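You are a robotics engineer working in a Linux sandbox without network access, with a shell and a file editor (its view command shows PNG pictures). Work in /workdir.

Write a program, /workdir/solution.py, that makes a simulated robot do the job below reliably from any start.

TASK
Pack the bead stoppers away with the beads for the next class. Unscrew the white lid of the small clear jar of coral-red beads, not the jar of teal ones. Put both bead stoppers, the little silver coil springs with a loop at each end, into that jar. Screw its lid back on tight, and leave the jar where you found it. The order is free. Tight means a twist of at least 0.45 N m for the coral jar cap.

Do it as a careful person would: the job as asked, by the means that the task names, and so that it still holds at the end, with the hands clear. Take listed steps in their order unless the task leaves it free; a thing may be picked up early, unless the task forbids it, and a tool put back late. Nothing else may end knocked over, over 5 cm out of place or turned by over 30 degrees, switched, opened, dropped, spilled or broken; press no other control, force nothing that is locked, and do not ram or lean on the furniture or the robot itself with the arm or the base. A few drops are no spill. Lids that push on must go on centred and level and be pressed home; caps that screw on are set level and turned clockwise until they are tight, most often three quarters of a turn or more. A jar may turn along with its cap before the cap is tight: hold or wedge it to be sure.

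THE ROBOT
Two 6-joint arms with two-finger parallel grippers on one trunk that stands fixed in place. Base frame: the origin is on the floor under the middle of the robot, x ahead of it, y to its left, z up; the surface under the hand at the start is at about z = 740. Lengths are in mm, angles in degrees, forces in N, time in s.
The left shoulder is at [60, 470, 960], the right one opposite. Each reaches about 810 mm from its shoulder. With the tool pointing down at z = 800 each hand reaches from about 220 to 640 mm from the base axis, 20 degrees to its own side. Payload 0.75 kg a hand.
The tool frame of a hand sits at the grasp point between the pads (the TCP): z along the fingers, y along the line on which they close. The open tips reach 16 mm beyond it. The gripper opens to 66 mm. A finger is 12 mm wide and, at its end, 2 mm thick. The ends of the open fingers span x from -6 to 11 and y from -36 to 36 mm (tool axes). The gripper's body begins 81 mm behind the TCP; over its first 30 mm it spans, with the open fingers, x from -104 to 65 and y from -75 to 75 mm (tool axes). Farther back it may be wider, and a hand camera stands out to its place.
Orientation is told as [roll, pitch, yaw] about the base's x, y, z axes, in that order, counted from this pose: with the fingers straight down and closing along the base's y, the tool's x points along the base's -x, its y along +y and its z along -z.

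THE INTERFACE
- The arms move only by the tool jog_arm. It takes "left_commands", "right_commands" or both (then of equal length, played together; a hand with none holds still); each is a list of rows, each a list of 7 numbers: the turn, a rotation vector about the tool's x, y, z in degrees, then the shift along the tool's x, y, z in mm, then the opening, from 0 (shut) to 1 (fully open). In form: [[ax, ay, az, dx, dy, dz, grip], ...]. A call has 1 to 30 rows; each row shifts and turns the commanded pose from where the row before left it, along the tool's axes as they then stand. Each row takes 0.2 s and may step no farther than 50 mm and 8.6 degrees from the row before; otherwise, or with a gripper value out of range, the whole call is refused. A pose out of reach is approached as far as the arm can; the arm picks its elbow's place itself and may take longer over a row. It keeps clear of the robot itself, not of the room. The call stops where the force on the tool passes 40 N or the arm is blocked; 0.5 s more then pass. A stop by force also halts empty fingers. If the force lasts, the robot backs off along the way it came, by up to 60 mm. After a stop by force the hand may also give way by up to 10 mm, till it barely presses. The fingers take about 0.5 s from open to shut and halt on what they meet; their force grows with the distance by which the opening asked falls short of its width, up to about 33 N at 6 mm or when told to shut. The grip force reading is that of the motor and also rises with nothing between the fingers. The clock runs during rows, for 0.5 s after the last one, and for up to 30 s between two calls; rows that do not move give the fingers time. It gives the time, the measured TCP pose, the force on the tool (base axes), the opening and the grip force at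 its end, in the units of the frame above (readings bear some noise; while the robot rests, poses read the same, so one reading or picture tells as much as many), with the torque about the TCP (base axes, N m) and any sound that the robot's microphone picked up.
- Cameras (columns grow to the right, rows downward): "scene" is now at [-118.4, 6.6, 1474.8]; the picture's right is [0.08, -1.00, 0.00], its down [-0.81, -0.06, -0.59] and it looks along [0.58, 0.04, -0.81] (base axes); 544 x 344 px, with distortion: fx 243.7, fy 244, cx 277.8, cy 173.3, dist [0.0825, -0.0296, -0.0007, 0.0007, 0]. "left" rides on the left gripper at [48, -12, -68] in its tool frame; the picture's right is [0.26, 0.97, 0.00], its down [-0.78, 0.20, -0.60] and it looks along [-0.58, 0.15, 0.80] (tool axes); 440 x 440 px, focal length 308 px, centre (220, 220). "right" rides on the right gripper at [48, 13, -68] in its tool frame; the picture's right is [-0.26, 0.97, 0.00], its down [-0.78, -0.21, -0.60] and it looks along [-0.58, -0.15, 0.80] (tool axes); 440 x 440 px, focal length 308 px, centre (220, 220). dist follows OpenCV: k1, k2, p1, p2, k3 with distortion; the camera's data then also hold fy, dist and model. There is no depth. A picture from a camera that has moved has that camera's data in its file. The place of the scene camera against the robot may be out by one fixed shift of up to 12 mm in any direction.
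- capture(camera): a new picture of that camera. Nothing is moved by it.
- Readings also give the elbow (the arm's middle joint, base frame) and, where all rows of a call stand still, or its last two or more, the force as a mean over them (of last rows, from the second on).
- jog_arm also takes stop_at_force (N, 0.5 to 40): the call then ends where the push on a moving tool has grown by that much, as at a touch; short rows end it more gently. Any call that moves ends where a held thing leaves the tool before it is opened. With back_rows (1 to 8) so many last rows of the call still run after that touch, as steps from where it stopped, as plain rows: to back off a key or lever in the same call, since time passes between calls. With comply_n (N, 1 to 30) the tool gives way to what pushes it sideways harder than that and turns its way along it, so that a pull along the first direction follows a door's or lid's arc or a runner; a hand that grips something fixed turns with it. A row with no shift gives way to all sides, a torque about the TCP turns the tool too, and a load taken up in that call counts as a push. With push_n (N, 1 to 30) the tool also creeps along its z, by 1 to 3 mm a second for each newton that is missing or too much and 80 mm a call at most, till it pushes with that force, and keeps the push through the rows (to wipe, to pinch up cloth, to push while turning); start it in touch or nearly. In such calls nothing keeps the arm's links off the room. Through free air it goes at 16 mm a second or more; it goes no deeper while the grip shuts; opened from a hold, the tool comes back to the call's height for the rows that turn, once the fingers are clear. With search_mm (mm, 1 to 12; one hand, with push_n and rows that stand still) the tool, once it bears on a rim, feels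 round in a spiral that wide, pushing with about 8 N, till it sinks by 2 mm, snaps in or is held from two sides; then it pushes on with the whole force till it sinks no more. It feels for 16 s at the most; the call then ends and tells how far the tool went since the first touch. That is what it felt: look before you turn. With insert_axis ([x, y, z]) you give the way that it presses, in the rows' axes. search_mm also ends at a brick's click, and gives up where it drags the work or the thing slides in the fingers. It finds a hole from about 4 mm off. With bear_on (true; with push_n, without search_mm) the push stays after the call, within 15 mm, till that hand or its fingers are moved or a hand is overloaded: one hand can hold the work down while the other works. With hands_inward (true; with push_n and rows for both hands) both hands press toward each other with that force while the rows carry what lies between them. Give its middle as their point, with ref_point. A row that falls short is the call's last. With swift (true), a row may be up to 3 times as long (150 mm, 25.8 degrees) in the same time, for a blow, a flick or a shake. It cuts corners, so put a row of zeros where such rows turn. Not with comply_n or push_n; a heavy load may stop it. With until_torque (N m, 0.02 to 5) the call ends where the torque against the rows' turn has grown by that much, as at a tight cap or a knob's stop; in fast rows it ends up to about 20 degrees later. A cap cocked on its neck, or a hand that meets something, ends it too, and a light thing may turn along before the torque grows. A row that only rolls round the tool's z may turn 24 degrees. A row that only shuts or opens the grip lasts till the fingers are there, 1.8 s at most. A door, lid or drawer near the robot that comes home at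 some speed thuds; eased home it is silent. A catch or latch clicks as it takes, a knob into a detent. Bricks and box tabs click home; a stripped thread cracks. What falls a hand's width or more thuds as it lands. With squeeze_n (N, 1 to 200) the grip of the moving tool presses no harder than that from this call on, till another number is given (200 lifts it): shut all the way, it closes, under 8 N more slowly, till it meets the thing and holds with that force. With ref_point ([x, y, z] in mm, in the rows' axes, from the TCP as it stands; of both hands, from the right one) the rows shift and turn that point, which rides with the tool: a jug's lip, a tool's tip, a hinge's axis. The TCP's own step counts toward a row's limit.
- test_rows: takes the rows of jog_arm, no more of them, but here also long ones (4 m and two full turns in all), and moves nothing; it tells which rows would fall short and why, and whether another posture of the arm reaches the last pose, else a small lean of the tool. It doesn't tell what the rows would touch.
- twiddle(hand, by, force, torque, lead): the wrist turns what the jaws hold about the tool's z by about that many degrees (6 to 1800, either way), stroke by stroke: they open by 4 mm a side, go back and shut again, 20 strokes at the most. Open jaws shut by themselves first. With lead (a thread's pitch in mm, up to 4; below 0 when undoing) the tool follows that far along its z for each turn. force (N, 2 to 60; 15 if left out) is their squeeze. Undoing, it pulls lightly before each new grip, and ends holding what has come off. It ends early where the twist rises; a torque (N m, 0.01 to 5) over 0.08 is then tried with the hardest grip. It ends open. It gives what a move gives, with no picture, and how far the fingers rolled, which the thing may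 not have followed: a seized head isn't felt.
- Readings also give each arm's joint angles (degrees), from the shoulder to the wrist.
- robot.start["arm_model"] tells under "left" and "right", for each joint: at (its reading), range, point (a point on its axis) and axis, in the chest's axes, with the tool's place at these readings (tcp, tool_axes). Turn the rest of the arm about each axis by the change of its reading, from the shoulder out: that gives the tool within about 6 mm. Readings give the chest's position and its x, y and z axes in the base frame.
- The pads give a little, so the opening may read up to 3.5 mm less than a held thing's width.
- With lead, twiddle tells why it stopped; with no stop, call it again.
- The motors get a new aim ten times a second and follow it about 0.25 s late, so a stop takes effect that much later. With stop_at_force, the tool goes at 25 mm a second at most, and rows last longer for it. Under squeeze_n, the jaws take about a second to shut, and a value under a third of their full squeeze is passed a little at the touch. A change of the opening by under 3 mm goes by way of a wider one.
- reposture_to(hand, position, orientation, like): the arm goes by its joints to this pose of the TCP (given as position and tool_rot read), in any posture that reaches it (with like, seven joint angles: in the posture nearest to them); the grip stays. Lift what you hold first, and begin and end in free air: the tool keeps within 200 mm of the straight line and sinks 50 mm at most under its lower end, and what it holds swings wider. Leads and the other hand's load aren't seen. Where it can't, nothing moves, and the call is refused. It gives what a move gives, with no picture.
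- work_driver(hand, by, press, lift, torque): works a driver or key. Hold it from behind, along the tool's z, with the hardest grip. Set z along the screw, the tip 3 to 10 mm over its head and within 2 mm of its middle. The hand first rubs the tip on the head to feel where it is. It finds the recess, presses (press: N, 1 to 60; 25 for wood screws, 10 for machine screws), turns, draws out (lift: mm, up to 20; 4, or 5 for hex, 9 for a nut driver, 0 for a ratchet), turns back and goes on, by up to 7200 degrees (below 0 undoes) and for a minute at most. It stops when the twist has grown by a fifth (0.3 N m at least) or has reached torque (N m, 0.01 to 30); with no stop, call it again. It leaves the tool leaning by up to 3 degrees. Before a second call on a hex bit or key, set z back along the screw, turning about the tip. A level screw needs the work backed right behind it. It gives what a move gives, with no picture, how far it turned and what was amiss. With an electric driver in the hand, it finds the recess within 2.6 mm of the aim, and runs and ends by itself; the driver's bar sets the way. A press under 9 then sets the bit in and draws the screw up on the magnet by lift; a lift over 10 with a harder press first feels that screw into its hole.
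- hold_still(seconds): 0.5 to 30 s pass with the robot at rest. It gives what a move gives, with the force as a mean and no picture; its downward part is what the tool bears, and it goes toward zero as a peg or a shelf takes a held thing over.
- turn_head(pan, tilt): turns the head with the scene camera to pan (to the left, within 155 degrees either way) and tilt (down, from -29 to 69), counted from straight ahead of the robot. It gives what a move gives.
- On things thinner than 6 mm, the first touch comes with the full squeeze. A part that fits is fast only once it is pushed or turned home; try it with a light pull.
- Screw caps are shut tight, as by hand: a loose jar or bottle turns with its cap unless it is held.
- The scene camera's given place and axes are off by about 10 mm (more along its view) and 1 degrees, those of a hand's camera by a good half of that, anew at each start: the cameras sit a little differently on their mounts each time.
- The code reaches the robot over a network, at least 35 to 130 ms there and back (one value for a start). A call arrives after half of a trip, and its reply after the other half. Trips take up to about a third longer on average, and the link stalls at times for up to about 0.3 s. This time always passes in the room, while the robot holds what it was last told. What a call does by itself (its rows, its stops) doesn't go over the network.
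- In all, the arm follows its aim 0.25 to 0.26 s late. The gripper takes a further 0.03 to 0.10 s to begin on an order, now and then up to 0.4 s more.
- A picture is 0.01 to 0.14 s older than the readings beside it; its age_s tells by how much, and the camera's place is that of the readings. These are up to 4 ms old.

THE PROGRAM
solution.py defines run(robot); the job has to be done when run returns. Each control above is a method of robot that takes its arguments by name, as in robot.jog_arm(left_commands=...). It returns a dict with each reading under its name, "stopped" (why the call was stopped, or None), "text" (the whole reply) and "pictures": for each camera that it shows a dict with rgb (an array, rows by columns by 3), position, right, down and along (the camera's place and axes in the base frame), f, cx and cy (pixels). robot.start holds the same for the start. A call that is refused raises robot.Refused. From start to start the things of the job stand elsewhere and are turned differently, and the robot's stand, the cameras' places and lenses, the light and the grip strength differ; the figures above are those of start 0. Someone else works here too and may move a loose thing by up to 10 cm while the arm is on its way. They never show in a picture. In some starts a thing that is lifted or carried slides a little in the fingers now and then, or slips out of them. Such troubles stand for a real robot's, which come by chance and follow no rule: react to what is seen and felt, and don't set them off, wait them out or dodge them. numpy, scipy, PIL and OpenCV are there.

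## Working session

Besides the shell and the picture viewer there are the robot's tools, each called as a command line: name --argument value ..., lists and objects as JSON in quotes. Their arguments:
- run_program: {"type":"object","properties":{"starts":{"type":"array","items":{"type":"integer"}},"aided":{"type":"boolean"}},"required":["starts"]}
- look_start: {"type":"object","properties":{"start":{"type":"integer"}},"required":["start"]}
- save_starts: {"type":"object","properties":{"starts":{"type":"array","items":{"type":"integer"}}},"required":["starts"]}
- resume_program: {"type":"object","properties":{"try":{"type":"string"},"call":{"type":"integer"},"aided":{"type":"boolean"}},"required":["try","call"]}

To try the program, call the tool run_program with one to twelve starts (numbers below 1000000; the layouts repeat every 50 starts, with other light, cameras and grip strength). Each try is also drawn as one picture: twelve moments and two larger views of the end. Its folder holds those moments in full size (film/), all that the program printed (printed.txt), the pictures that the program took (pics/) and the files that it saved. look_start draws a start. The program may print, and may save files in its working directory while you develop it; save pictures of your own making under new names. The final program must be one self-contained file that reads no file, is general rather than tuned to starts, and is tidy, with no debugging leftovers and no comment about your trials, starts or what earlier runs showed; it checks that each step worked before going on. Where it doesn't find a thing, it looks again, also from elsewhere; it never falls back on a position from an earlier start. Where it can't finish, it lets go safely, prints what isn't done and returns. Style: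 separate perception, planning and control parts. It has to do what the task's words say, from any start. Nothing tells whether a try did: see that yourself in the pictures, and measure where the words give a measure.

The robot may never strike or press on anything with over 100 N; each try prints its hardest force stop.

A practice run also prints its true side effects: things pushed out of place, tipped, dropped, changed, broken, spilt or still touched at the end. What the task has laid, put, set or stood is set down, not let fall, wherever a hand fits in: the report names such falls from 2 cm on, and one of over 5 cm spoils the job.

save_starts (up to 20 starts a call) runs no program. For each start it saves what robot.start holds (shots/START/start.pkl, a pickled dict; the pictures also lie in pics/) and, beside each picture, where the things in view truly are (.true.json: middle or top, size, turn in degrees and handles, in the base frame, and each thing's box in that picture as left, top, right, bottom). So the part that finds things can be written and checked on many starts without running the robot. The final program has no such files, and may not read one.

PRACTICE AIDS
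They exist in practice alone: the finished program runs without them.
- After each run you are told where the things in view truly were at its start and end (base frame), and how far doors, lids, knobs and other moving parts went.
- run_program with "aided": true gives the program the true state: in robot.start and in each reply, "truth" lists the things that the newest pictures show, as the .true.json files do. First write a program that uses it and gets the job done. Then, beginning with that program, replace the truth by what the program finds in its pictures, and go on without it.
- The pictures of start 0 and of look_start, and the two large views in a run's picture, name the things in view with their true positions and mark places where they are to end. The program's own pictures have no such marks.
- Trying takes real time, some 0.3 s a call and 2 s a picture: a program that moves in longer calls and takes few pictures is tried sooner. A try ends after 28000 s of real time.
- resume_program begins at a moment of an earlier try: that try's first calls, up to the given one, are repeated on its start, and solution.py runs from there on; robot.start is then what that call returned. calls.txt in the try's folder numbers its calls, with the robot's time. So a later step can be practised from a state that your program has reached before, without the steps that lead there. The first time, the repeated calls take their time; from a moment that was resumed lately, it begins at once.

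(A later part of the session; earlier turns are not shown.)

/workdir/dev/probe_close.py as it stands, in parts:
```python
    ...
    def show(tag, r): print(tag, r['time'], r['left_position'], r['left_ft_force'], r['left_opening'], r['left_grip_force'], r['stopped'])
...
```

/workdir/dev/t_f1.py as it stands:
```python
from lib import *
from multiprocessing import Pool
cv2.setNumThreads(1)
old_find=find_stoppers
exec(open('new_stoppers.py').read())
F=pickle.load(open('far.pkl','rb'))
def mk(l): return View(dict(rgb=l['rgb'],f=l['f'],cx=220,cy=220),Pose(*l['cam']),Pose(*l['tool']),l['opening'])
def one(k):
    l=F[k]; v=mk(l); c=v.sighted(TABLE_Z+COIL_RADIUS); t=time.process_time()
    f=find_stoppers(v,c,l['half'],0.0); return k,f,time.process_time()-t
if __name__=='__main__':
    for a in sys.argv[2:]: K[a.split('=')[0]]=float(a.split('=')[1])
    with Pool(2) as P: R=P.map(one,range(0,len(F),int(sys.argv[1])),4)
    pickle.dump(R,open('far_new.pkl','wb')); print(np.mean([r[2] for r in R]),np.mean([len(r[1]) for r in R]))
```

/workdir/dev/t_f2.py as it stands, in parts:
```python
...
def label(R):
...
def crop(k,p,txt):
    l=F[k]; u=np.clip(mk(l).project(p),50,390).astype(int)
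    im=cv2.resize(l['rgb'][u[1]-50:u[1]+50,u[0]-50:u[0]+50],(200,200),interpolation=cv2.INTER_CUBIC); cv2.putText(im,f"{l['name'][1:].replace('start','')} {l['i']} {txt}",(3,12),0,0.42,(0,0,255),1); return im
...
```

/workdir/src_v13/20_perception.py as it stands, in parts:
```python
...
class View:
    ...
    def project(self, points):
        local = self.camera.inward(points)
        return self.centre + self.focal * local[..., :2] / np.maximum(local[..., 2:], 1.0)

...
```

View /workdir/pics/m.png

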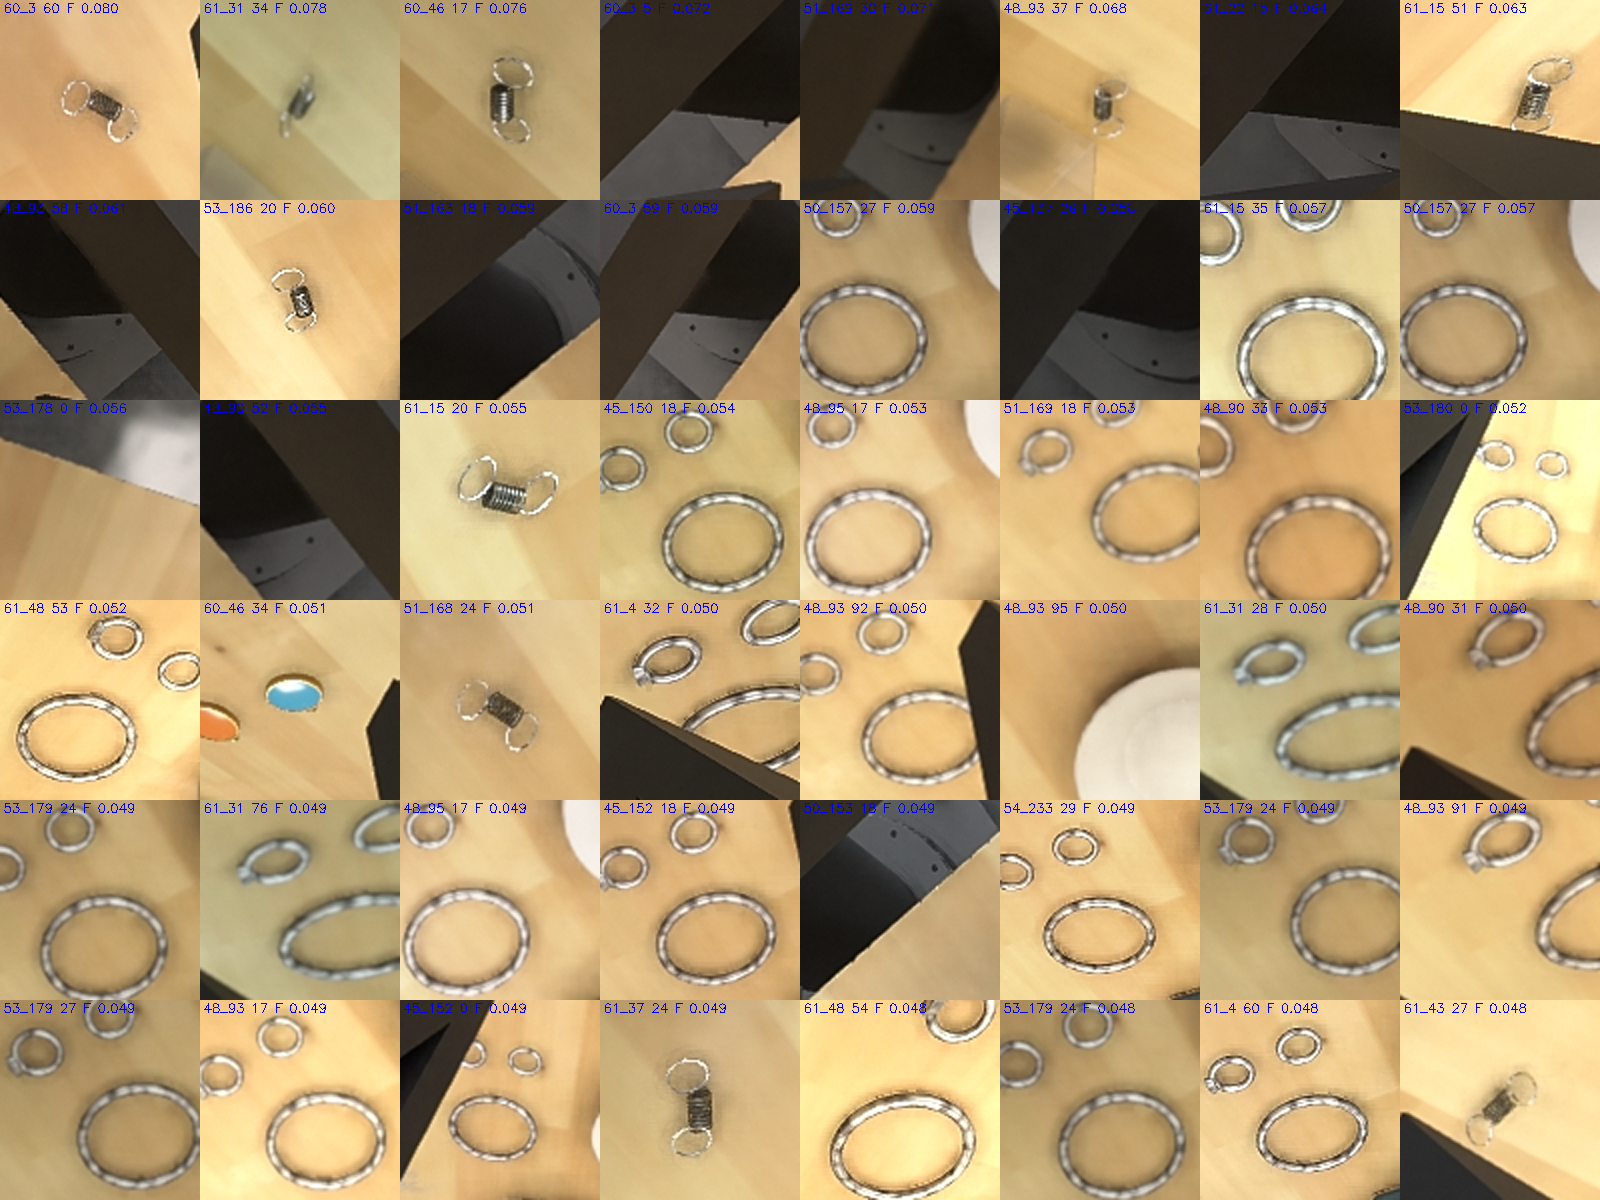

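```bash
cd /workdir/dev && cat > t_f4.py <<'EOF'
from t_f1 import Stopper
from t_f2 import *
pos,neg,missed=label(R); P=[s for s in pos if s.plain]
g=lambda s:s.score-1.0*s.detail['around']
allf={k:f for k,f,_ in R}
def bright(s):
    v=mk(F[s.k]); u=np.clip(v.project(s.centre),20,420).astype(int); w=np.median(v.rgb[u[1]-20:u[1]+20,u[0]-20:u[0]+20].reshape(-1,3),0); return w[0]
N=[s for s in neg if g(s)>0.015 and not any(o is not s and g(o)>max(g(s),0.06) and np.linalg.norm(o.place-s.place)<25 for o in allf[s.k])]
for s in N+P: s.b=bright(s)
print('bright pos',np.percentile([s.b for s in P],[0,1,5,50]),'neg',np.percentile([s.b for s in N],[5,10,25,50]))
real=lambda s:s.detail['around']<0.025 and s.detail['least']>0.17 and s.detail['mean']>0.25
X=[s for s in N if s.b>70 and real(s)]
N=[s for s in N if s.b>70 and not real(s)]
print(len(N),len(X))
def tab(S,n):
    for s in S[:n]: print('  ',F[s.k]['name'],F[s.k]['i'],getattr(s,'t',{}).get('tilt'),s.roll,round(s.size,2),{k:round(float(v)*100,1) for k,v in s.detail.items()})
print('top neg'); tab(sorted(N,key=g)[::-1],14)
print('weak pos'); tab([s for s in sorted(P,key=g) if g(s)>0.05],16)
for fl in (0.01,0.02,0.04):
  for side in (0.5,1.0):
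    for w in (1,1.5,2,2.5):
        h=lambda s:np.sqrt(max((1-side)*s.detail['mean']+side*s.detail['least'],0)*max((s.detail['l1']+s.detail['l2'])/2*.5+.5*s.detail['l1']+fl,0))-w*s.detail['around']
        p=np.array([h(s) for s in P]); pe=np.array([h(s) for s in P if s.t['tilt'] in (90,133)]); n=np.sort([h(s) for s in N])[::-1]
        print(fl,side,w,'neg',n[[0,2,10]]*100,'pos',np.percentile(p*100,[2,5,10]),'rolled',np.percentile(pe*100,[3,10,25]),'lost',(p<n[0]+0.008).sum())
h=lambda s:np.sqrt(max(s.detail['least'],0)*max((s.detail['l1']+s.detail['l2'])/2*.5+.5*s.detail['l1']+0.03,0))-1.5*s.detail['around']
show([crop(s.k,s.centre,f"X {h(s):.3f}") for s in sorted(X,key=h)[:16]]+[crop(s.k,s.centre,f"F {h(s):.3f}") for s in sorted(N,key=h)[::-1][:16]],8)
EOF
python3 t_f4.py
```

```text
bright pos [126.  129.3 141.  183. ] neg [ 60.1  80.  181.  210. ]
995 4
top neg
   060_start204 27 None 105.0 1.02 {'mean': 30.8, 'least': 16.8, 'l1': 4.4, 'l2': 6.0, 'around': 1.9, 'around_med': 0.5}
   050_start157 27 None 105.0 1.02 {'mean': 18.5, 'least': 11.3, 'l1': 3.9, 'l2': 5.2, 'around': 3.0, 'around_med': 0.1}
   061_start15 35 None 105.0 1.02 {'mean': 20.3, 'least': 10.5, 'l1': 4.2, 'l2': 4.6, 'around': 3.3, 'around_med': 0.0}
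   050_start157 27 None 105.0 1.02 {'mean': 18.3, 'least': 11.3, 'l1': 4.0, 'l2': 4.8, 'around': 3.1, 'around_med': 0.0}
   053_start178 0 None 105.0 1.02 {'mean': 22.8, 'least': 14.9, 'l1': 2.8, 'l2': 3.5, 'around': 3.0, 'around_med': 0.1}
   045_start150 18 None 105.0 0.98 {'mean': 20.0, 'least': 13.0, 'l1': 3.5, 'l2': 4.9, 'around': 3.1, 'around_med': 0.0}
   048_start95 17 None 105.0 1.02 {'mean': 17.4, 'least': 9.2, 'l1': 3.7, 'l2': 5.0, 'around': 2.8, 'around_med': 0.3}
   051_start169 18 None 105.0 0.98 {'mean': 19.9, 'least': 11.0, 'l1': 3.9, 'l2': 3.9, 'around': 3.0, 'around_med': 0.2}
   048_start90 33 None 105.0 0.98 {'mean': 18.8, 'least': 12.0, 'l1': 4.5, 'l2': 4.6, 'around': 3.6, 'around_med': 0.0}
   053_start180 0 None 242.0 1.02 {'mean': 14.6, 'least': 8.5, 'l1': 3.8, 'l2': 4.0, 'around': 2.2, 'around_med': 0.0}
   061_start48 53 None 242.0 1.02 {'mean': 20.6, 'least': 14.8, 'l1': 3.2, 'l2': 4.0, 'around': 3.7, 'around_med': 0.0}
   060_start46 34 None 242.0 1.06 {'mean': 39.0, 'least': 21.7, 'l1': 0.4, 'l2': 4.1, 'around': 3.1, 'around_med': 0.0}
   061_start4 32 None 242.0 1.02 {'mean': 22.6, 'least': 9.9, 'l1': 3.4, 'l2': 5.0, 'around': 3.8, 'around_med': 0.0}
   048_start93 92 None 242.0 1.02 {'mean': 18.8, 'least': 11.7, 'l1': 3.6, 'l2': 3.8, 'around': 3.4, 'around_med': 0.1}
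weak pos
   061_start15 74 133 242.0 1.02 {'mean': 32.4, 'least': 24.0, 'l1': 0.7, 'l2': 6.6, 'around': 4.2, 'around_med': 2.4}
   061_start48 48 180 105.0 1.02 {'mean': 13.0, 'least': 7.2, 'l1': 3.1, 'l2': 3.2, 'around': 1.0, 'around_med': 0.0}
   061_start43 32 90 105.0 0.98 {'mean': 27.2, 'least': 8.8, 'l1': 3.2, 'l2': 4.8, 'around': 2.9, 'around_med': 1.9}
   061_start31 25 90 105.0 0.98 {'mean': 29.8, 'least': 18.3, 'l1': 3.2, 'l2': 4.3, 'around': 3.9, 'around_med': 3.3}
   061_start48 53 180 195.0 1.02 {'mean': 36.9, 'least': 29.5, 'l1': 2.4, 'l2': 6.3, 'around': 5.3, 'around_med': 0.7}
   061_start43 23 90 105.0 1.02 {'mean': 25.4, 'least': 19.5, 'l1': 3.5, 'l2': 5.2, 'around': 3.7, 'around_med': 1.4}
   061_start22 38 180 105.0 1.02 {'mean': 38.7, 'least': 34.3, 'l1': 0.9, 'l2': 2.1, 'around': 2.2, 'around_med': 0.1}
   061_start31 34 90 105.0 0.98 {'mean': 24.5, 'least': 11.9, 'l1': 4.1, 'l2': 4.2, 'around': 2.4, 'around_med': 0.3}
   061_start31 27 90 242.0 1.02 {'mean': 30.0, 'least': 20.8, 'l1': 2.5, 'l2': 3.2, 'around': 2.6, 'around_med': 2.2}
   060_start3 60 0 105.0 1.02 {'mean': 32.6, 'least': 24.3, 'l1': 3.2, 'l2': 3.2, 'around': 3.8, 'around_med': 2.1}
   061_start48 52 180 195.0 1.06 {'mean': 37.3, 'least': 27.6, 'l1': 3.7, 'l2': 4.5, 'around': 4.7, 'around_med': 3.2}
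   061_start43 24 90 242.0 1.02 {'mean': 29.5, 'least': 18.4, 'l1': 2.8, 'l2': 4.0, 'around': 2.6, 'around_med': 1.5}
   051_start166 23 0 195.0 1.02 {'mean': 37.5, 'least': 32.0, 'l1': 3.5, 'l2': 3.7, 'around': 5.3, 'around_med': 0.0}
   061_start43 30 90 105.0 0.98 {'mean': 30.6, 'least': 16.2, 'l1': 3.9, 'l2': 5.8, 'around': 3.3, 'around_med': 1.6}
   048_start93 90 133 242.0 1.02 {'mean': 26.7, 'least': 22.8, 'l1': 2.1, 'l2': 2.6, 'around': 1.3, 'around_med': 0.1}
   060_start3 10 0 105.0 1.02 {'mean': 28.4, 'least': 26.3, 'l1': 3.3, 'l2': 3.9, 'around': 3.4, 'around_med': 1.7}
0.01 0.5 1 neg [9.8 5.9 5.3] pos [ 6.5  8.1 10.1] rolled [6.4 7.5 9.8] lost 58
0.01 0.5 1.5 neg [8.9 4.3 3.8] pos [4.7 6.6 9.1] rolled [4.7 6.2 8.9] lost 58
0.01 0.5 2 neg [7.9 3.1 2.7] pos [2.6 5.  7.9] rolled [3.  4.9 7.8] lost 57
0.01 0.5 2.5 neg [7.  3.  1.9] pos [0.6 3.6 6.9] rolled [1.1 3.6 7. ] lost 63
0.01 1.0 1 neg [7.9 4.8 4.3] pos [5.2 7.3 9.3] rolled [5.1 6.1 9.1] lost 31
0.01 1.0 1.5 neg [7.  3.3 2.9] pos [3.5 5.7 8.4] rolled [3.1 4.8 8.2] lost 39
0.01 1.0 2 neg [6.1 2.8 1.8] pos [1.2 4.2 7.4] rolled [1.2 3.5 7.1] lost 43
0.01 1.0 2.5 neg [5.1 2.8 1. ] pos [-0.9  2.5  6.1] rolled [-0.8  2.2  6.1] lost 45
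0.02 0.5 1 neg [10.8  6.7  6.2] pos [ 7.6  9.3 11.3] rolled [ 7.5  8.7 11.1] lost 56
0.02 0.5 1.5 neg [9.9 5.2 4.7] pos [ 5.6  7.9 10.3] rolled [ 5.7  7.2 10.2] lost 54
0.02 0.5 2 neg [8.9 4.  3.6] pos [3.7 6.5 9.3] rolled [4.  5.9 9.2] lost 54
0.02 0.5 2.5 neg [8.  3.9 2.7] pos [1.6 4.6 8.3] rolled [2.1 4.6 8.4] lost 58
0.02 1.0 1 neg [8.8 5.6 5.2] pos [ 6.1  8.4 10.5] rolled [ 6.1  7.2 10.2] lost 29
0.02 1.0 1.5 neg [7.8 4.1 3.7] pos [4.5 6.9 9.5] rolled [4.1 5.9 9.3] lost 36
0.02 1.0 2 neg [6.9 3.6 2.7] pos [2.3 5.3 8.5] rolled [2.1 4.6 8.2] lost 41
0.02 1.0 2.5 neg [5.9 3.6 1.7] pos [0.2 3.5 7.3] rolled [0.1 3.2 7.2] lost 43
0.04 0.5 1 neg [12.6  9.   8.2] pos [ 9.5 11.3 13.4] rolled [ 9.4 10.6 13.2] lost 44
0.04 0.5 1.5 neg [11.6  7.2  6.6] pos [ 7.5 10.  12.4] rolled [ 7.5  9.1 12.3] lost 47
0.04 0.5 2 neg [10.7  6.5  5.4] pos [ 5.7  8.3 11.3] rolled [ 5.8  7.8 11.3] lost 48
0.04 0.5 2.5 neg [9.7 5.5 4.6] pos [ 3.5  6.4 10.1] rolled [ 4.   6.5 10.5] lost 50
0.04 1.0 1 neg [10.2  7.6  7.2] pos [ 7.8 10.5 12.5] rolled [ 7.7  8.8 12.2] lost 28
0.04 1.0 1.5 neg [9.3 6.1 5.5] pos [ 6.   8.9 11.4] rolled [ 5.9  7.7 11.3] lost 31
0.04 1.0 2 neg [8.4 5.3 4.3] pos [ 4.2  7.2 10.5] rolled [ 3.8  6.4 10.2] lost 37
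0.04 1.0 2.5 neg [7.4 5.1 3.5] pos [1.9 5.2 9.2] rolled [1.8 5.  9.2] lost 39
```

View /workdir/pics/m.png

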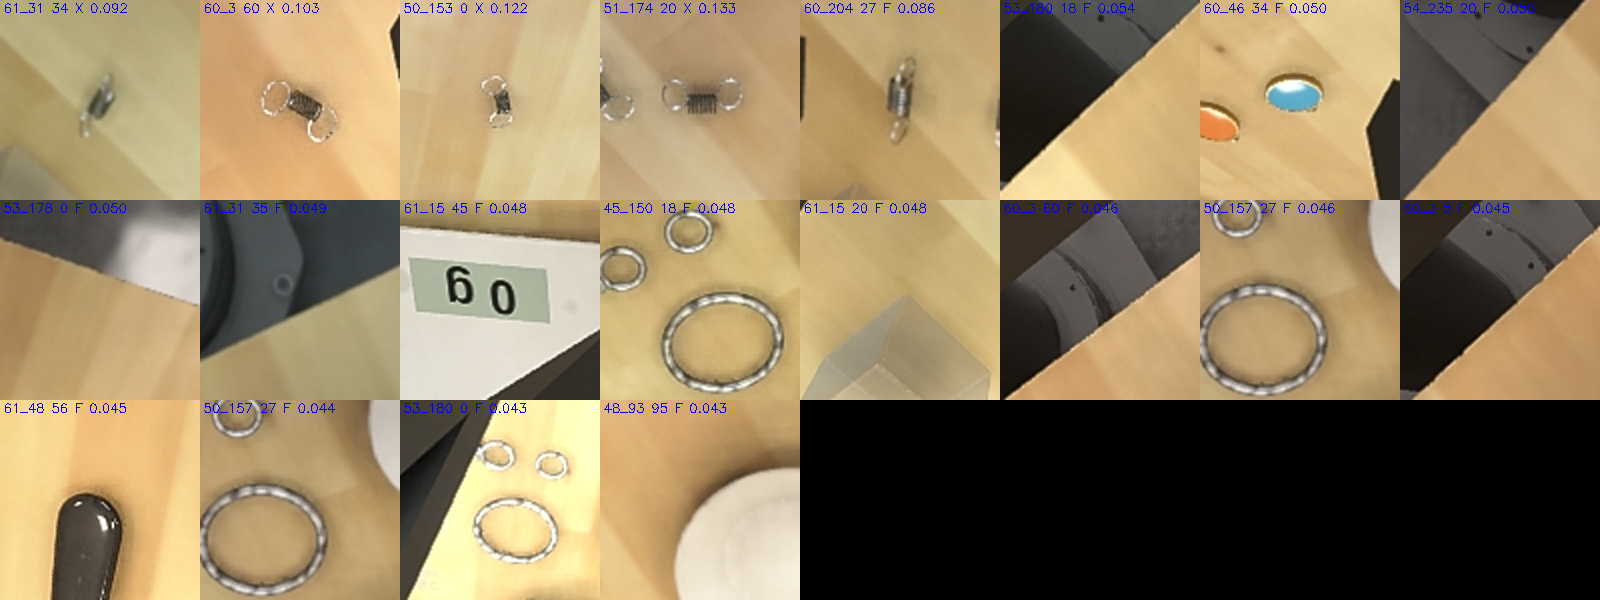

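```bash
cd /workdir && md5sum solution.py final_v13.py && wc -l src/*.py dev/new_stoppers.py && cat dev/new_stoppers.py
```

```text
fa735b6a2fe4ce9a253b95bb42809b3c  solution.py
fa735b6a2fe4ce9a253b95bb42809b3c  final_v13.py
  190 src/10_head.py
  355 src/20_perception.py
  117 src/25_stoppers.py
  182 src/30_planning.py
  272 src/40_control.py
  718 src/50_task.py
  137 dev/new_stoppers.py
 1971 total


# --- The stoppers ----------------------------------------------------------------------------------------------------

RESTING_ROLLS = (15.0, 105.0, 195.0, 242.0)      # about its coil: the loops lie level, stand upright or slant down
K = dict(prior=45.0, step=7.5, thin=0.5, clip=0.25, around=1.0, side=0.5, floor=0.01, length=20.0, tex=0.0, bg=2.0, a=5.45, b=7.6, C=3.0, N=-2.35, rho=0.0, cut=6.2, L=12.5, R=4.5, d133=0.0, yawl=0.0, pitchl=0.0)


class Stopper:
    """The middle of a stopper's coil, the bearing of its axis and how well the picture fits a stopper."""

    def __init__(self, centre, heading, score):
        self.centre, self.heading, self.score = np.array(centre, float), heading, score


def stopper_outline(heading, roll=0.0):
    """Points round both ends of the coil and along both loops, from the coil's middle."""
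    c, s, zero = ring(1.0, 36).T
    coil = [np.c_[zero + end * K['L'] / 2, K['R'] * c, K['R'] * s] for end in (-1, 1)]
    loops = [np.c_[end * (17.6 - K['a']) + K['a'] * c, K['C'] + K['b'] * s, K['N'] + K['b'] * s * np.tan(np.radians(K['rho'])) + end * K['a'] * c * np.tan(np.radians(K['pitchl']))] for end in (-1, 1)]
    axes = turn(UP * heading) @ turn([roll + K['d133'] * (roll == -133), 0.0, 0.0])
    return np.vstack(coil) @ axes.T, np.array(loops) @ axes.T


class Patch:
    """A square of the picture, spread on a plane through centre that is level or else faces the camera: how dark and
    how metallic each spot is against the wood."""

    def __init__(self, view, centre, half_width, pitch, level=False):
        self.sight, self.pitch = centre - view.camera.p, pitch
        self.plane = Pose(centre, np.eye(3) if level else turn_onto(UP, -self.sight))
        self.middle = int(half_width / pitch)
        rows, columns = np.mgrid[-self.middle:self.middle + 1, -self.middle:self.middle + 1] * pitch
        self.points = self.plane.outward(np.stack([columns, rows, 0 * rows], -1))
        pixels = view.project(self.points).astype(np.float32)
        clear = cv2.remap(view.clear_mask(2).astype(np.uint8), pixels, None, cv2.INTER_NEAREST) > 0
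        clear &= view.camera.inward(self.points)[..., 2] > 30
        rgb = cv2.remap(view.rgb, pixels, None, cv2.INTER_LINEAR, borderMode=cv2.BORDER_REPLICATE)
        rgb[~clear] = np.median(rgb[clear], 0) if clear.any() else 0
        ratio, wood = self.against_median(rgb, 14)
        dark, metal = 1 - ratio[..., 0], ratio[..., 2] - ratio[..., 0]
        self.coil = (np.clip(dark, -0.1, 0.7) + 0.7 * np.clip(metal, -0.05, 0.4)) * clear
        self.clutter = np.where(clear, np.clip(np.abs(dark) + np.abs(metal) - 0.08, 0, 0.4), 0.2).astype(np.float32)
        self.on_wood = clear & (wood[..., 0] > 1.08 * wood[..., 2])
        fine = self.against_median(rgb, 2.5)[0]
        wire = np.clip(np.clip(metal, -0.05, None) + K['thin'] * np.abs(1 - fine[..., 0]), None, K['clip']) * clear
        self.wire = blurred(wire, 0.5 / pitch) - blurred(wire, K['bg'] / pitch)
        self.coil = self.coil + K['tex'] * np.clip(np.abs(1 - fine[..., 0]), 0, 0.4) * clear
        self.smooth_coil = blurred(self.coil, 0.8 / pitch)

    def against_median(self, rgb, radius):
        median = cv2.medianBlur(rgb.astype(np.uint8), 2 * int(radius / self.pitch) + 1).astype(np.float32) + 5
        return (rgb + 5) / median, median

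    def blobs(self, half_width, count):
        """The places within half_width of the centre that look most like a coil."""
        blob = blurred(self.coil, 2.5 / self.pitch) - blurred(self.coil, 8 / self.pitch)
        blob *= self.on_wood & (np.abs(self.plane.inward(self.points)).max(2) <= half_width)
        places = []
        while len(places) < count and blob.max() > 0.06:
            places.append(self.points[np.unravel_index(blob.argmax(), blob.shape)])
            blob[np.linalg.norm(self.points - places[-1], axis=2) < 11] = 0
        return places

    def fit(self, heading, roll, size, shifts, detail=False):
        """How well a stopper fits that looks size times as large as it would at the centre: the best score among
        those shifts (mm in the patch), and that shift."""
        def spots(offsets):
            local = size * offsets @ self.plane.R
            return local[..., :2] / (1 - local[..., 2:] / np.linalg.norm(self.sight))

        def read(image, places):
            pixels = self.middle + (places[:, None] + shifts) / self.pitch
            return cv2.remap(image, pixels.astype(np.float32), None, cv2.INTER_LINEAR)

        coil, loops = stopper_outline(heading, roll)
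        ways = ring(1.0, 24)[:, :2]
        extents = (spots(coil) @ ways.T).max(0)
        reach = 1 / (ways @ ways.T / extents).max(1)[:, None]
        contrast = sum(weight * read(self.smooth_coil, ways * radius) for weight, radius in
                       ((0.6, reach - 1.2), (0.4, reach / 2), (-1.0, reach + 2.2)))
        sides = contrast.reshape(6, 4, -1).mean(1)
        coil_score = (1 - K['side']) * sides.mean(0) + K['side'] * sides.min(0)
        loop_scores = []
        for loop in loops:
            wire = spots(loop)
            in_view = ((wire @ ways.T - extents).max(1) > 1.2) & (loop[:, 2] > -K['cut'])
            lengths = np.linalg.norm(wire - np.roll(wire, 1, 0), axis=1) * in_view
            loop_scores.append(lengths @ read(self.wire, wire) / np.sqrt(max(lengths.sum(), 1e-6) * max(lengths.sum(), K['length'])))
        loop_score = 0.5 * np.min(loop_scores, 0) + 0.5 * np.mean(loop_scores, 0)
        score = np.sqrt(np.clip(coil_score, 0, None) * np.clip(loop_score + K['floor'], 0, None))
        b = score.argmax()
        if detail:
            everything = np.vstack([spots(coil), *spots(loops)])
            hull = (everything @ ways.T).max(0)
            out = 1 / (ways @ ways.T / hull).max(1)[:, None]
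            around = np.mean([read(self.clutter, ways * (out + gap))[:, b] for gap in (3, 5, 7)], 0)
            return dict(mean=sides[:, b].mean(), least=sides[:, b].min(), l1=min(l[b] for l in loop_scores), l2=max(l[b] for l in loop_scores), around=around.mean(), around_med=np.median(around))
        return score[b], heading, roll, size, tuple(shifts[b])


def square_of_shifts(half_width, count):
    return np.array(list(itertools.product(np.linspace(-half_width, half_width, count), repeat=2)))


def fit_stopper(view, place, fine=True):
    """The stopper that best fits the picture about that place, with its distance taken from its size."""
    patch = Patch(view, place, 44, 0.4 if fine else 0.7)

    def fit(heading, roll, size, shifts):
        score, *rest = patch.fit(heading, roll, size, shifts)
        z = view.camera.p[2] + patch.sight[2] / size
        return score / (1 + ((z - 749) / K['prior']) ** 2), *rest

    shifts = square_of_shifts(4.2, 13)
    best = max(fit(heading, roll, size, shifts) for roll in RESTING_ROLLS for size in ((0.88, 0.96, 1.04, 1.13) if fine else (1.02,))
                   for heading in np.arange(0, 360, K['step']))
    for turns, sizes, near in (((-4, 0, 4), (0.92, 0.96, 1, 1.04, 1.08), square_of_shifts(1.5, 7)), ((-2, 0, 2), (0.98, 0.99, 1, 1.01, 1.02), square_of_shifts(0.75, 7)))[:1 + fine]:
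        _, heading, roll, size, shift = best
        best = max(fit(heading + a, roll, size * b, near + shift) for a in turns for b in sizes)
    score, heading, roll, size, shift = best
    s = Stopper(view.camera.p + (patch.plane.outward([*shift, 0.0]) - view.camera.p) / size, heading, score)
    s.roll, s.size, s.place = roll, size, place
    s.detail = patch.fit(heading, roll, size, np.array([shift]), detail=True)
    return s


def track_stopper(view, guess, spread):
    places = Patch(view, guess.centre, spread + 25, 0.7).blobs(spread + 3, 3)
    found = [fit_stopper(view, place) for place in places]
    return max(found, key=lambda s: s.score * (2 - min(abs(wrapped(s.heading - guess.heading, 180)), 30) / 30), default=None)


def find_stoppers(view, centre, half_width, least_score):
    places = Patch(view, centre, half_width + 25, 1.0, level=True).blobs(half_width, 12)
    found = [fit_stopper(view, place, fine=False) for place in places]
    return sorted((s for s in found if s.score > least_score), key=lambda s: -s.score)
```

```bash
cd /workdir && cat src/10_head.py src/25_stoppers.py
```

```text
"""Put the two bead stoppers into the jar of coral beads and screw its lid back on.

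The left hand holds the jar from the side while the right hand turns the lid from above. The right hand keeps the lid
while the left one fetches the stoppers. A stopper that the left hand can't get at is passed over by the right one, with
the jar closed meanwhile. The parts: geometry, perception, planning, control, the job. Lengths are in mm, angles in
degrees, torques in N m.
"""
import contextlib
import functools
import itertools

import cv2
import numpy as np
from scipy.ndimage import map_coordinates
from scipy.optimize import least_squares
from scipy.spatial import cKDTree
from scipy.spatial.transform import Rotation

# The things of the job
TABLE_Z = 740.0
LID_RADIUS, LID_HEIGHT, LID_BEVEL = 28.5, 11.4, 0.6
JAR_RADIUS, JAR_HEIGHT, MOUTH_RADIUS = 28.0, 72.0, 22.5
RIM_OVER_LID = 2.5                      # heights on the jar count from the middle of the closed lid
BEADS_RADIUS, BEADS_UNDER_LID = 24.5, 53.0
BLOCK_SIZE = 60.0                       # the cube on which the jar stands
LID_Z = TABLE_Z + BLOCK_SIZE + JAR_HEIGHT - RIM_OVER_LID
COIL_LENGTH, COIL_RADIUS = 13.5, 4.7
LOOP_ALONG, LOOP_ACROSS, LOOP_RADII = 12.15, 3.3, (5.45, 7.6)

# The gripper, in its tool frame
FULL_OPENING = 66.0
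TIP_Z = 16.0
TIP_NEAR_X, TIP_FAR_X, TIP_THICKNESS = 7.5, -2.25, 2.25
NEAR_SLOPE, FAR_SLOPE, OUTER_SLOPE, INNER_SLOPE = 0.214, 0.342, 0.407, 0.091
PAD_X = (TIP_NEAR_X + TIP_FAR_X) / 2

UP = np.array([0.0, 0.0, 1.0])
FINGERS_DOWN = np.diag([-1.0, 1.0, -1.0])


class Failure(Exception):
    """A step of the job could not be done."""


# ---------------------------------------------------------------------------------------------------------------------
# Geometry
# ---------------------------------------------------------------------------------------------------------------------

def unit(v):
    return v / np.linalg.norm(v, axis=-1, keepdims=True)


def turn(rotation_vector):
    return Rotation.from_rotvec(rotation_vector, degrees=True).as_matrix()


def turn_vector(matrix):
    return Rotation.from_matrix(matrix).as_rotvec(degrees=True)


def attitude(roll, pitch, yaw):
    return Rotation.from_euler("xyz", [roll, pitch, yaw], degrees=True).as_matrix() @ FINGERS_DOWN


def attitude_angles(matrix):
    return Rotation.from_matrix(matrix @ FINGERS_DOWN).as_euler("xyz", degrees=True)


def angle_between(a, b):
    return np.degrees(np.arctan2(np.linalg.norm(np.cross(a, b)), np.dot(a, b)))


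def turn_onto(a, b):
    """The smallest rotation that takes direction a to direction b."""
    normal = np.cross(a, b)
    return turn(normal / (np.linalg.norm(normal) + 1e-12) * angle_between(a, b))


def bearing(v):
    return np.degrees(np.arctan2(v[1], v[0]))


def wrapped(angle, period=360.0):
    return (angle + period / 2) % period - period / 2


class Pose:
    """A place p and axes R (as columns)."""

    def __init__(self, p, R):
        self.p, self.R = np.array(p, float), np.array(R, float)

    def __matmul__(self, other):
        return Pose(self.outward(other.p), self.R @ other.R)

    def inverse(self):
        return Pose(-self.R.T @ self.p, self.R.T)

    def outward(self, points):
        return np.asarray(points, float) @ self.R.T + self.p

    def inward(self, points):
        return (np.asarray(points, float) - self.p) @ self.R

    def shifted(self, shift):
        return Pose(self.p + shift, self.R)

    def advanced(self, distance):
        return self.shifted(self.R[:, 2] * distance)

    def rolled(self, angle):
        return Pose(self.p, self.R @ turn(UP * angle))

    @classmethod
    def placing(cls, local_point, target, R):
        """The pose with axes R that has its local_point at target."""
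        return cls(target - R @ np.asarray(local_point, float), R)


class Kinematics:
    """Forward and inverse kinematics of one arm, from the robot's own description."""

    TURN_WEIGHT = 3.0                   # mm that count as much as one degree
    FOREARM_WEIGHT = np.array([0, 0, 0, 0.2, 0, 0])     # keeps the forearm from whirling when the wrist is straight

    def __init__(self, start, side):
        model = start["arm_model"][side]
        chest = Pose(start["chest position"], np.array(start["chest axes"]).T)
        self.moving = [i for i, (low, high) in enumerate(model["range"]) if high > low]
        self.zero = np.array(model["at"])[self.moving]
        self.limits = np.array(model["range"])[self.moving]
        self.points = chest.outward(np.array(model["point"])[self.moving])
        self.axes = unit(np.array(model["axis"])[self.moving] @ chest.R.T)
        self.tool = chest @ Pose(model["tcp"], turn(turn_vector(np.array(model["tool_axes"]).T)))
        self.shoulder, elbow, wrist = self.points[[1, 2, 4]]
        self.arm_length = np.linalg.norm(elbow - self.shoulder) + np.linalg.norm(wrist - elbow)
        self.hand_length = np.linalg.norm(self.tool.p - wrist)

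    def forward(self, joints):
        return self._pose_and_jacobian(joints)[0]

    def _pose_and_jacobian(self, joints):
        link, points, axes = Pose(np.zeros(3), np.eye(3)), [], []
        for point, axis, R in zip(self.points, self.axes, turn(self.axes * (joints - self.zero)[:, None])):
            points.append(link.outward(point))
            axes.append(link.R @ axis)
            link = link @ Pose(point - R @ point, R)
        pose, axes = link @ self.tool, np.array(axes)
        return pose, np.vstack([np.radians(np.cross(axes, pose.p - np.array(points))).T, self.TURN_WEIGHT * axes.T])

    def inverse(self, target, seed):
        """The joint angles for target that are nearest to seed."""
        joints = np.array(seed, float)
        unrolled = joints - np.clip(joints, -20, 20)
        for _ in range(80):
            pose, jacobian = self._pose_and_jacobian(joints)
            error = np.r_[target.p - pose.p, self.TURN_WEIGHT * turn_vector(target.R @ pose.R.T)]
            step = np.linalg.solve(jacobian.T @ jacobian + np.diag(self.FOREARM_WEIGHT ** 2 + 0.05),
                                   jacobian.T @ error - self.FOREARM_WEIGHT ** 2 * (joints - unrolled))
            joints += step * min(1.0, 12 / (np.abs(step).max() + 1e-9))
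            if np.abs(step).max() < 0.003:
                break
        return joints

    def posture(self, target):
        """The joint angles for target with the elbow up and the forearm unrolled."""
        waist = self.zero[0] + self.axes[0][2] * wrapped(
            bearing(target.p - self.shoulder) - bearing(self.points[4] - self.shoulder))
        seeds = ([waist, 35, 90, 0, wrist, roll] for wrist, roll in itertools.product((60, -50), (0, 110, -110)))
        found = [self.inverse(target, seed) for seed in seeds]
        found = [np.r_[q[:3], wrapped(q[3:])] for q in found]
        costs = [abs(q[3]) + 20 * np.linalg.norm(self.forward(q).p - target.p) + 500 * (q[2] < 12) for q in found]
        return found[int(np.argmin(costs))]

    def sweep(self, start, goal, height_power=1):
        """Joint angles from start to goal, such that the tool's distance from the waist changes evenly, and its height
        with that power of the share of the way."""
        def spot(pose):
            return np.array([np.linalg.norm((pose.p - self.shoulder)[:2]), pose.p[2]])

        here, there = self.forward(start), self.forward(goal)
        count = int(max(np.abs(goal - start).max() / 6, np.linalg.norm((there.p - here.p) * [1, 1, height_power]) / 28,
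                        np.linalg.norm(turn_vector(there.R @ here.R.T)) / 6)) + 1
        path = []
        for share in np.arange(1, count) / count:
            joints = start + share * (goal - start)
            pose = self.forward(joints)
            out, up = spot(here) + share ** np.array([1, height_power]) * (spot(there) - spot(here)) - spot(pose)
            path.append(self.inverse(pose.shifted(unit((pose.p - self.shoulder) * [1, 1, 0]) * out + UP * up), joints))
        return path + [goal]


# --- The stoppers ----------------------------------------------------------------------------------------------------

class Stopper:
    """The middle of a stopper's coil, the bearing of its axis and how well the picture fits a stopper."""

    def __init__(self, centre, heading, score):
        self.centre, self.heading, self.score = np.array(centre, float), heading, score


def stopper_filters(heading, pitch, size, upward=None):
    """Filters at pitch mm a pixel: for each half of the coil, for each loop and for the bare table around them.

    For a stopper that stands on edge, upward is the shift in the picture that one mm of height makes.
    """
    half = int(25 * size / pitch)
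    axes = turn(UP * heading)[:2, :2]
    spots = np.stack(np.mgrid[-half:half + 1, -half:half + 1][::-1], -1) * pitch / size @ axes
    along, across = spots[..., 0], spots[..., 1]
    loop_way = np.array([0.0, 1.0]) if upward is None else upward @ axes

    def mean_over(weight):
        return (weight / weight.sum()).astype(np.float32)

    def soft(distance):
        return np.clip(0.5 - distance / pitch, 0, 1)

    off_coil = np.maximum(np.abs(along) - COIL_LENGTH / 2, np.abs(across) - COIL_RADIUS)
    beside_coil = mean_over(soft(np.abs(off_coil - 2.6) - 1.6))
    around = (off_coil > 4) & (np.hypot(along / 25, (across - 2) / 18) < 1)
    coils, loops = [], []
    for end in (-1, 1):
        c, s, _ = ring(1.0, 72).T
        wire = np.c_[end * LOOP_ALONG + LOOP_RADII[0] * c, LOOP_ACROSS + LOOP_RADII[1] * s] @ [[1.0, 0.0], loop_way]
        off_wire = np.minimum(cKDTree(wire).query(spots, distance_upper_bound=5)[0], 5)
        beyond = (off_coil > 1.5) & (end * along > 0)
        coils.append(mean_over(soft(off_coil + 0.4) * soft(-end * along)) - beside_coil)
        loops.append(mean_over(np.exp(-(off_wire / 0.9) ** 2) * beyond) -
                     mean_over(soft(np.abs(off_wire - 2.8) - 0.9) * beyond))
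        around &= off_wire > 3
    return coils, loops, mean_over(around)


class TopView:
    """A square of a level plane as seen from above: how dark and how metallic each spot is against the wood."""

    def __init__(self, view, centre, half_width, pitch):
        steps = np.arange(-half_width, half_width + pitch / 2, pitch)
        self.points = centre + np.stack([*np.meshgrid(steps, steps), np.zeros((len(steps),) * 2)], -1)
        self.pitch, self.upward = pitch, (centre - view.camera.p)[:2] / (view.camera.p[2] - centre[2])
        pixels = view.project(self.points).astype(np.float32)
        clear = cv2.remap(view.clear_mask(2).astype(np.uint8), pixels, None, cv2.INTER_NEAREST) > 0
        clear &= view.camera.inward(self.points)[..., 2] > 30
        rgb = cv2.remap(view.rgb, pixels, None, cv2.INTER_LINEAR, borderMode=cv2.BORDER_REPLICATE)
        rgb[~clear] = np.median(rgb[clear], 0) if clear.any() else 0
        wood = cv2.medianBlur(rgb.astype(np.uint8), 2 * int(14 / pitch) + 1).astype(np.float32) + 5
        ratio = (rgb + 5) / wood
        self.dark = np.clip(1 - ratio[..., 0], -0.1, 0.7) * clear
        self.metal = np.clip(ratio[..., 2] - ratio[..., 0], -0.05, 0.4) * clear
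        self.clutter = np.where(clear, np.clip(np.abs(self.dark) + np.abs(self.metal) - 0.08, 0, 0.4), 0.2)
        self.on_wood = clear & (wood[..., 0] > 1.08 * wood[..., 2])

    def score(self, heading, size=1.0, on_edge=False, alone=False):
        """How well each spot fits a stopper at that heading; with alone, one that has bare table all around it."""
        coils, loops, around = stopper_filters(heading, self.pitch, size, self.upward if on_edge else None)
        coil = np.minimum(*[cv2.filter2D(self.dark + 0.7 * self.metal, -1, half) for half in coils])
        loop = np.minimum(*[cv2.filter2D(self.metal, -1, wire) for wire in loops])
        score = np.sqrt(np.clip(coil, 0, None) * np.clip(loop + 0.01, 0, None))
        return (score - 1.5 * cv2.filter2D(self.clutter, -1, around) if alone else score) * self.on_wood


def find_stoppers(view, centre, half_width, least_score, alone=True):
    """The stoppers that lie in a square about centre, at its height; the clearest first."""
    top = TopView(view, centre, half_width + 25, 1.0 if half_width > 70 else 0.6)
    headings = np.arange(0, 360, 15)
    scores = np.array([top.score(heading, alone=alone) for heading in headings])
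    best, found = scores.max(0) * (np.abs(top.points - centre).max(2) <= half_width), []
    while best.max() > least_score:
        spot = np.unravel_index(best.argmax(), best.shape)
        found.append(Stopper(top.points[spot], headings[scores[(slice(None), *spot)].argmax()], best[spot]))
        best[np.linalg.norm(top.points - top.points[spot], axis=2) < 11] = 0
    return found


def track_stopper(view, guess, spread):
    """The stopper near the guess in a close picture, with its distance taken from its size; None if it isn't there."""
    found = find_stoppers(view, guess.centre, spread, 0.08, alone=False)
    if not found:
        return None
    turned = np.abs(wrapped(np.array([stopper.heading for stopper in found]) - guess.heading, 180))
    rough = found[int(np.argmax([stopper.score for stopper in found] * (2 - np.minimum(turned, 30) / 30)))]
    top = TopView(view, rough.centre, 34, 0.4)
    near = np.linalg.norm(top.points - rough.centre, axis=2) < 5

    def fit(heading, size, on_edge):
        score = top.score(heading, size, on_edge) * near
        return score.max(), heading, size, on_edge, np.unravel_index(score.argmax(), score.shape)

    nearer = [fit(heading, 1.1, False) for heading in range(0, 360, 15)]
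    standing = [fit(heading, 1.0, True) for heading in range(0, 180, 15)]
    best = max(fit(rough.heading, 1.0, False), *nearer, *standing)
    for sizes, turns in ((np.arange(0.88, 1.13, 0.04), (-9, 0, 9)), (np.arange(0.97, 1.035, 0.01), (-3, 0, 3))):
        _, heading, size, on_edge, _ = best
        best = max(fit(heading + a, size * b, on_edge) for a in turns for b in sizes)
    score, heading, size, _, spot = best
    z = np.clip(view.camera.p[2] + (guess.centre[2] - view.camera.p[2]) / size, TABLE_Z + COIL_RADIUS, TABLE_Z + 25)
    return Stopper(view.at_height(view.project(top.points[spot]), z), heading, score) if score > 0.11 else None


def find_bare_spot(view, centre, half_width):
    """The point of a square about centre that has the most bare table around it and is near the centre."""
    top = TopView(view, centre, half_width + 40, 2.0)
    clutter = cv2.blur(np.where(top.on_wood, top.clutter, 0.4).astype(np.float32), (41, 41))
    cost = clutter + 1e-4 * np.linalg.norm(top.points - centre, axis=2)
    cost[np.abs(top.points - centre).max(2) > half_width] = np.inf
    return top.points[np.unravel_index(cost.argmin(), cost.shape)]
```

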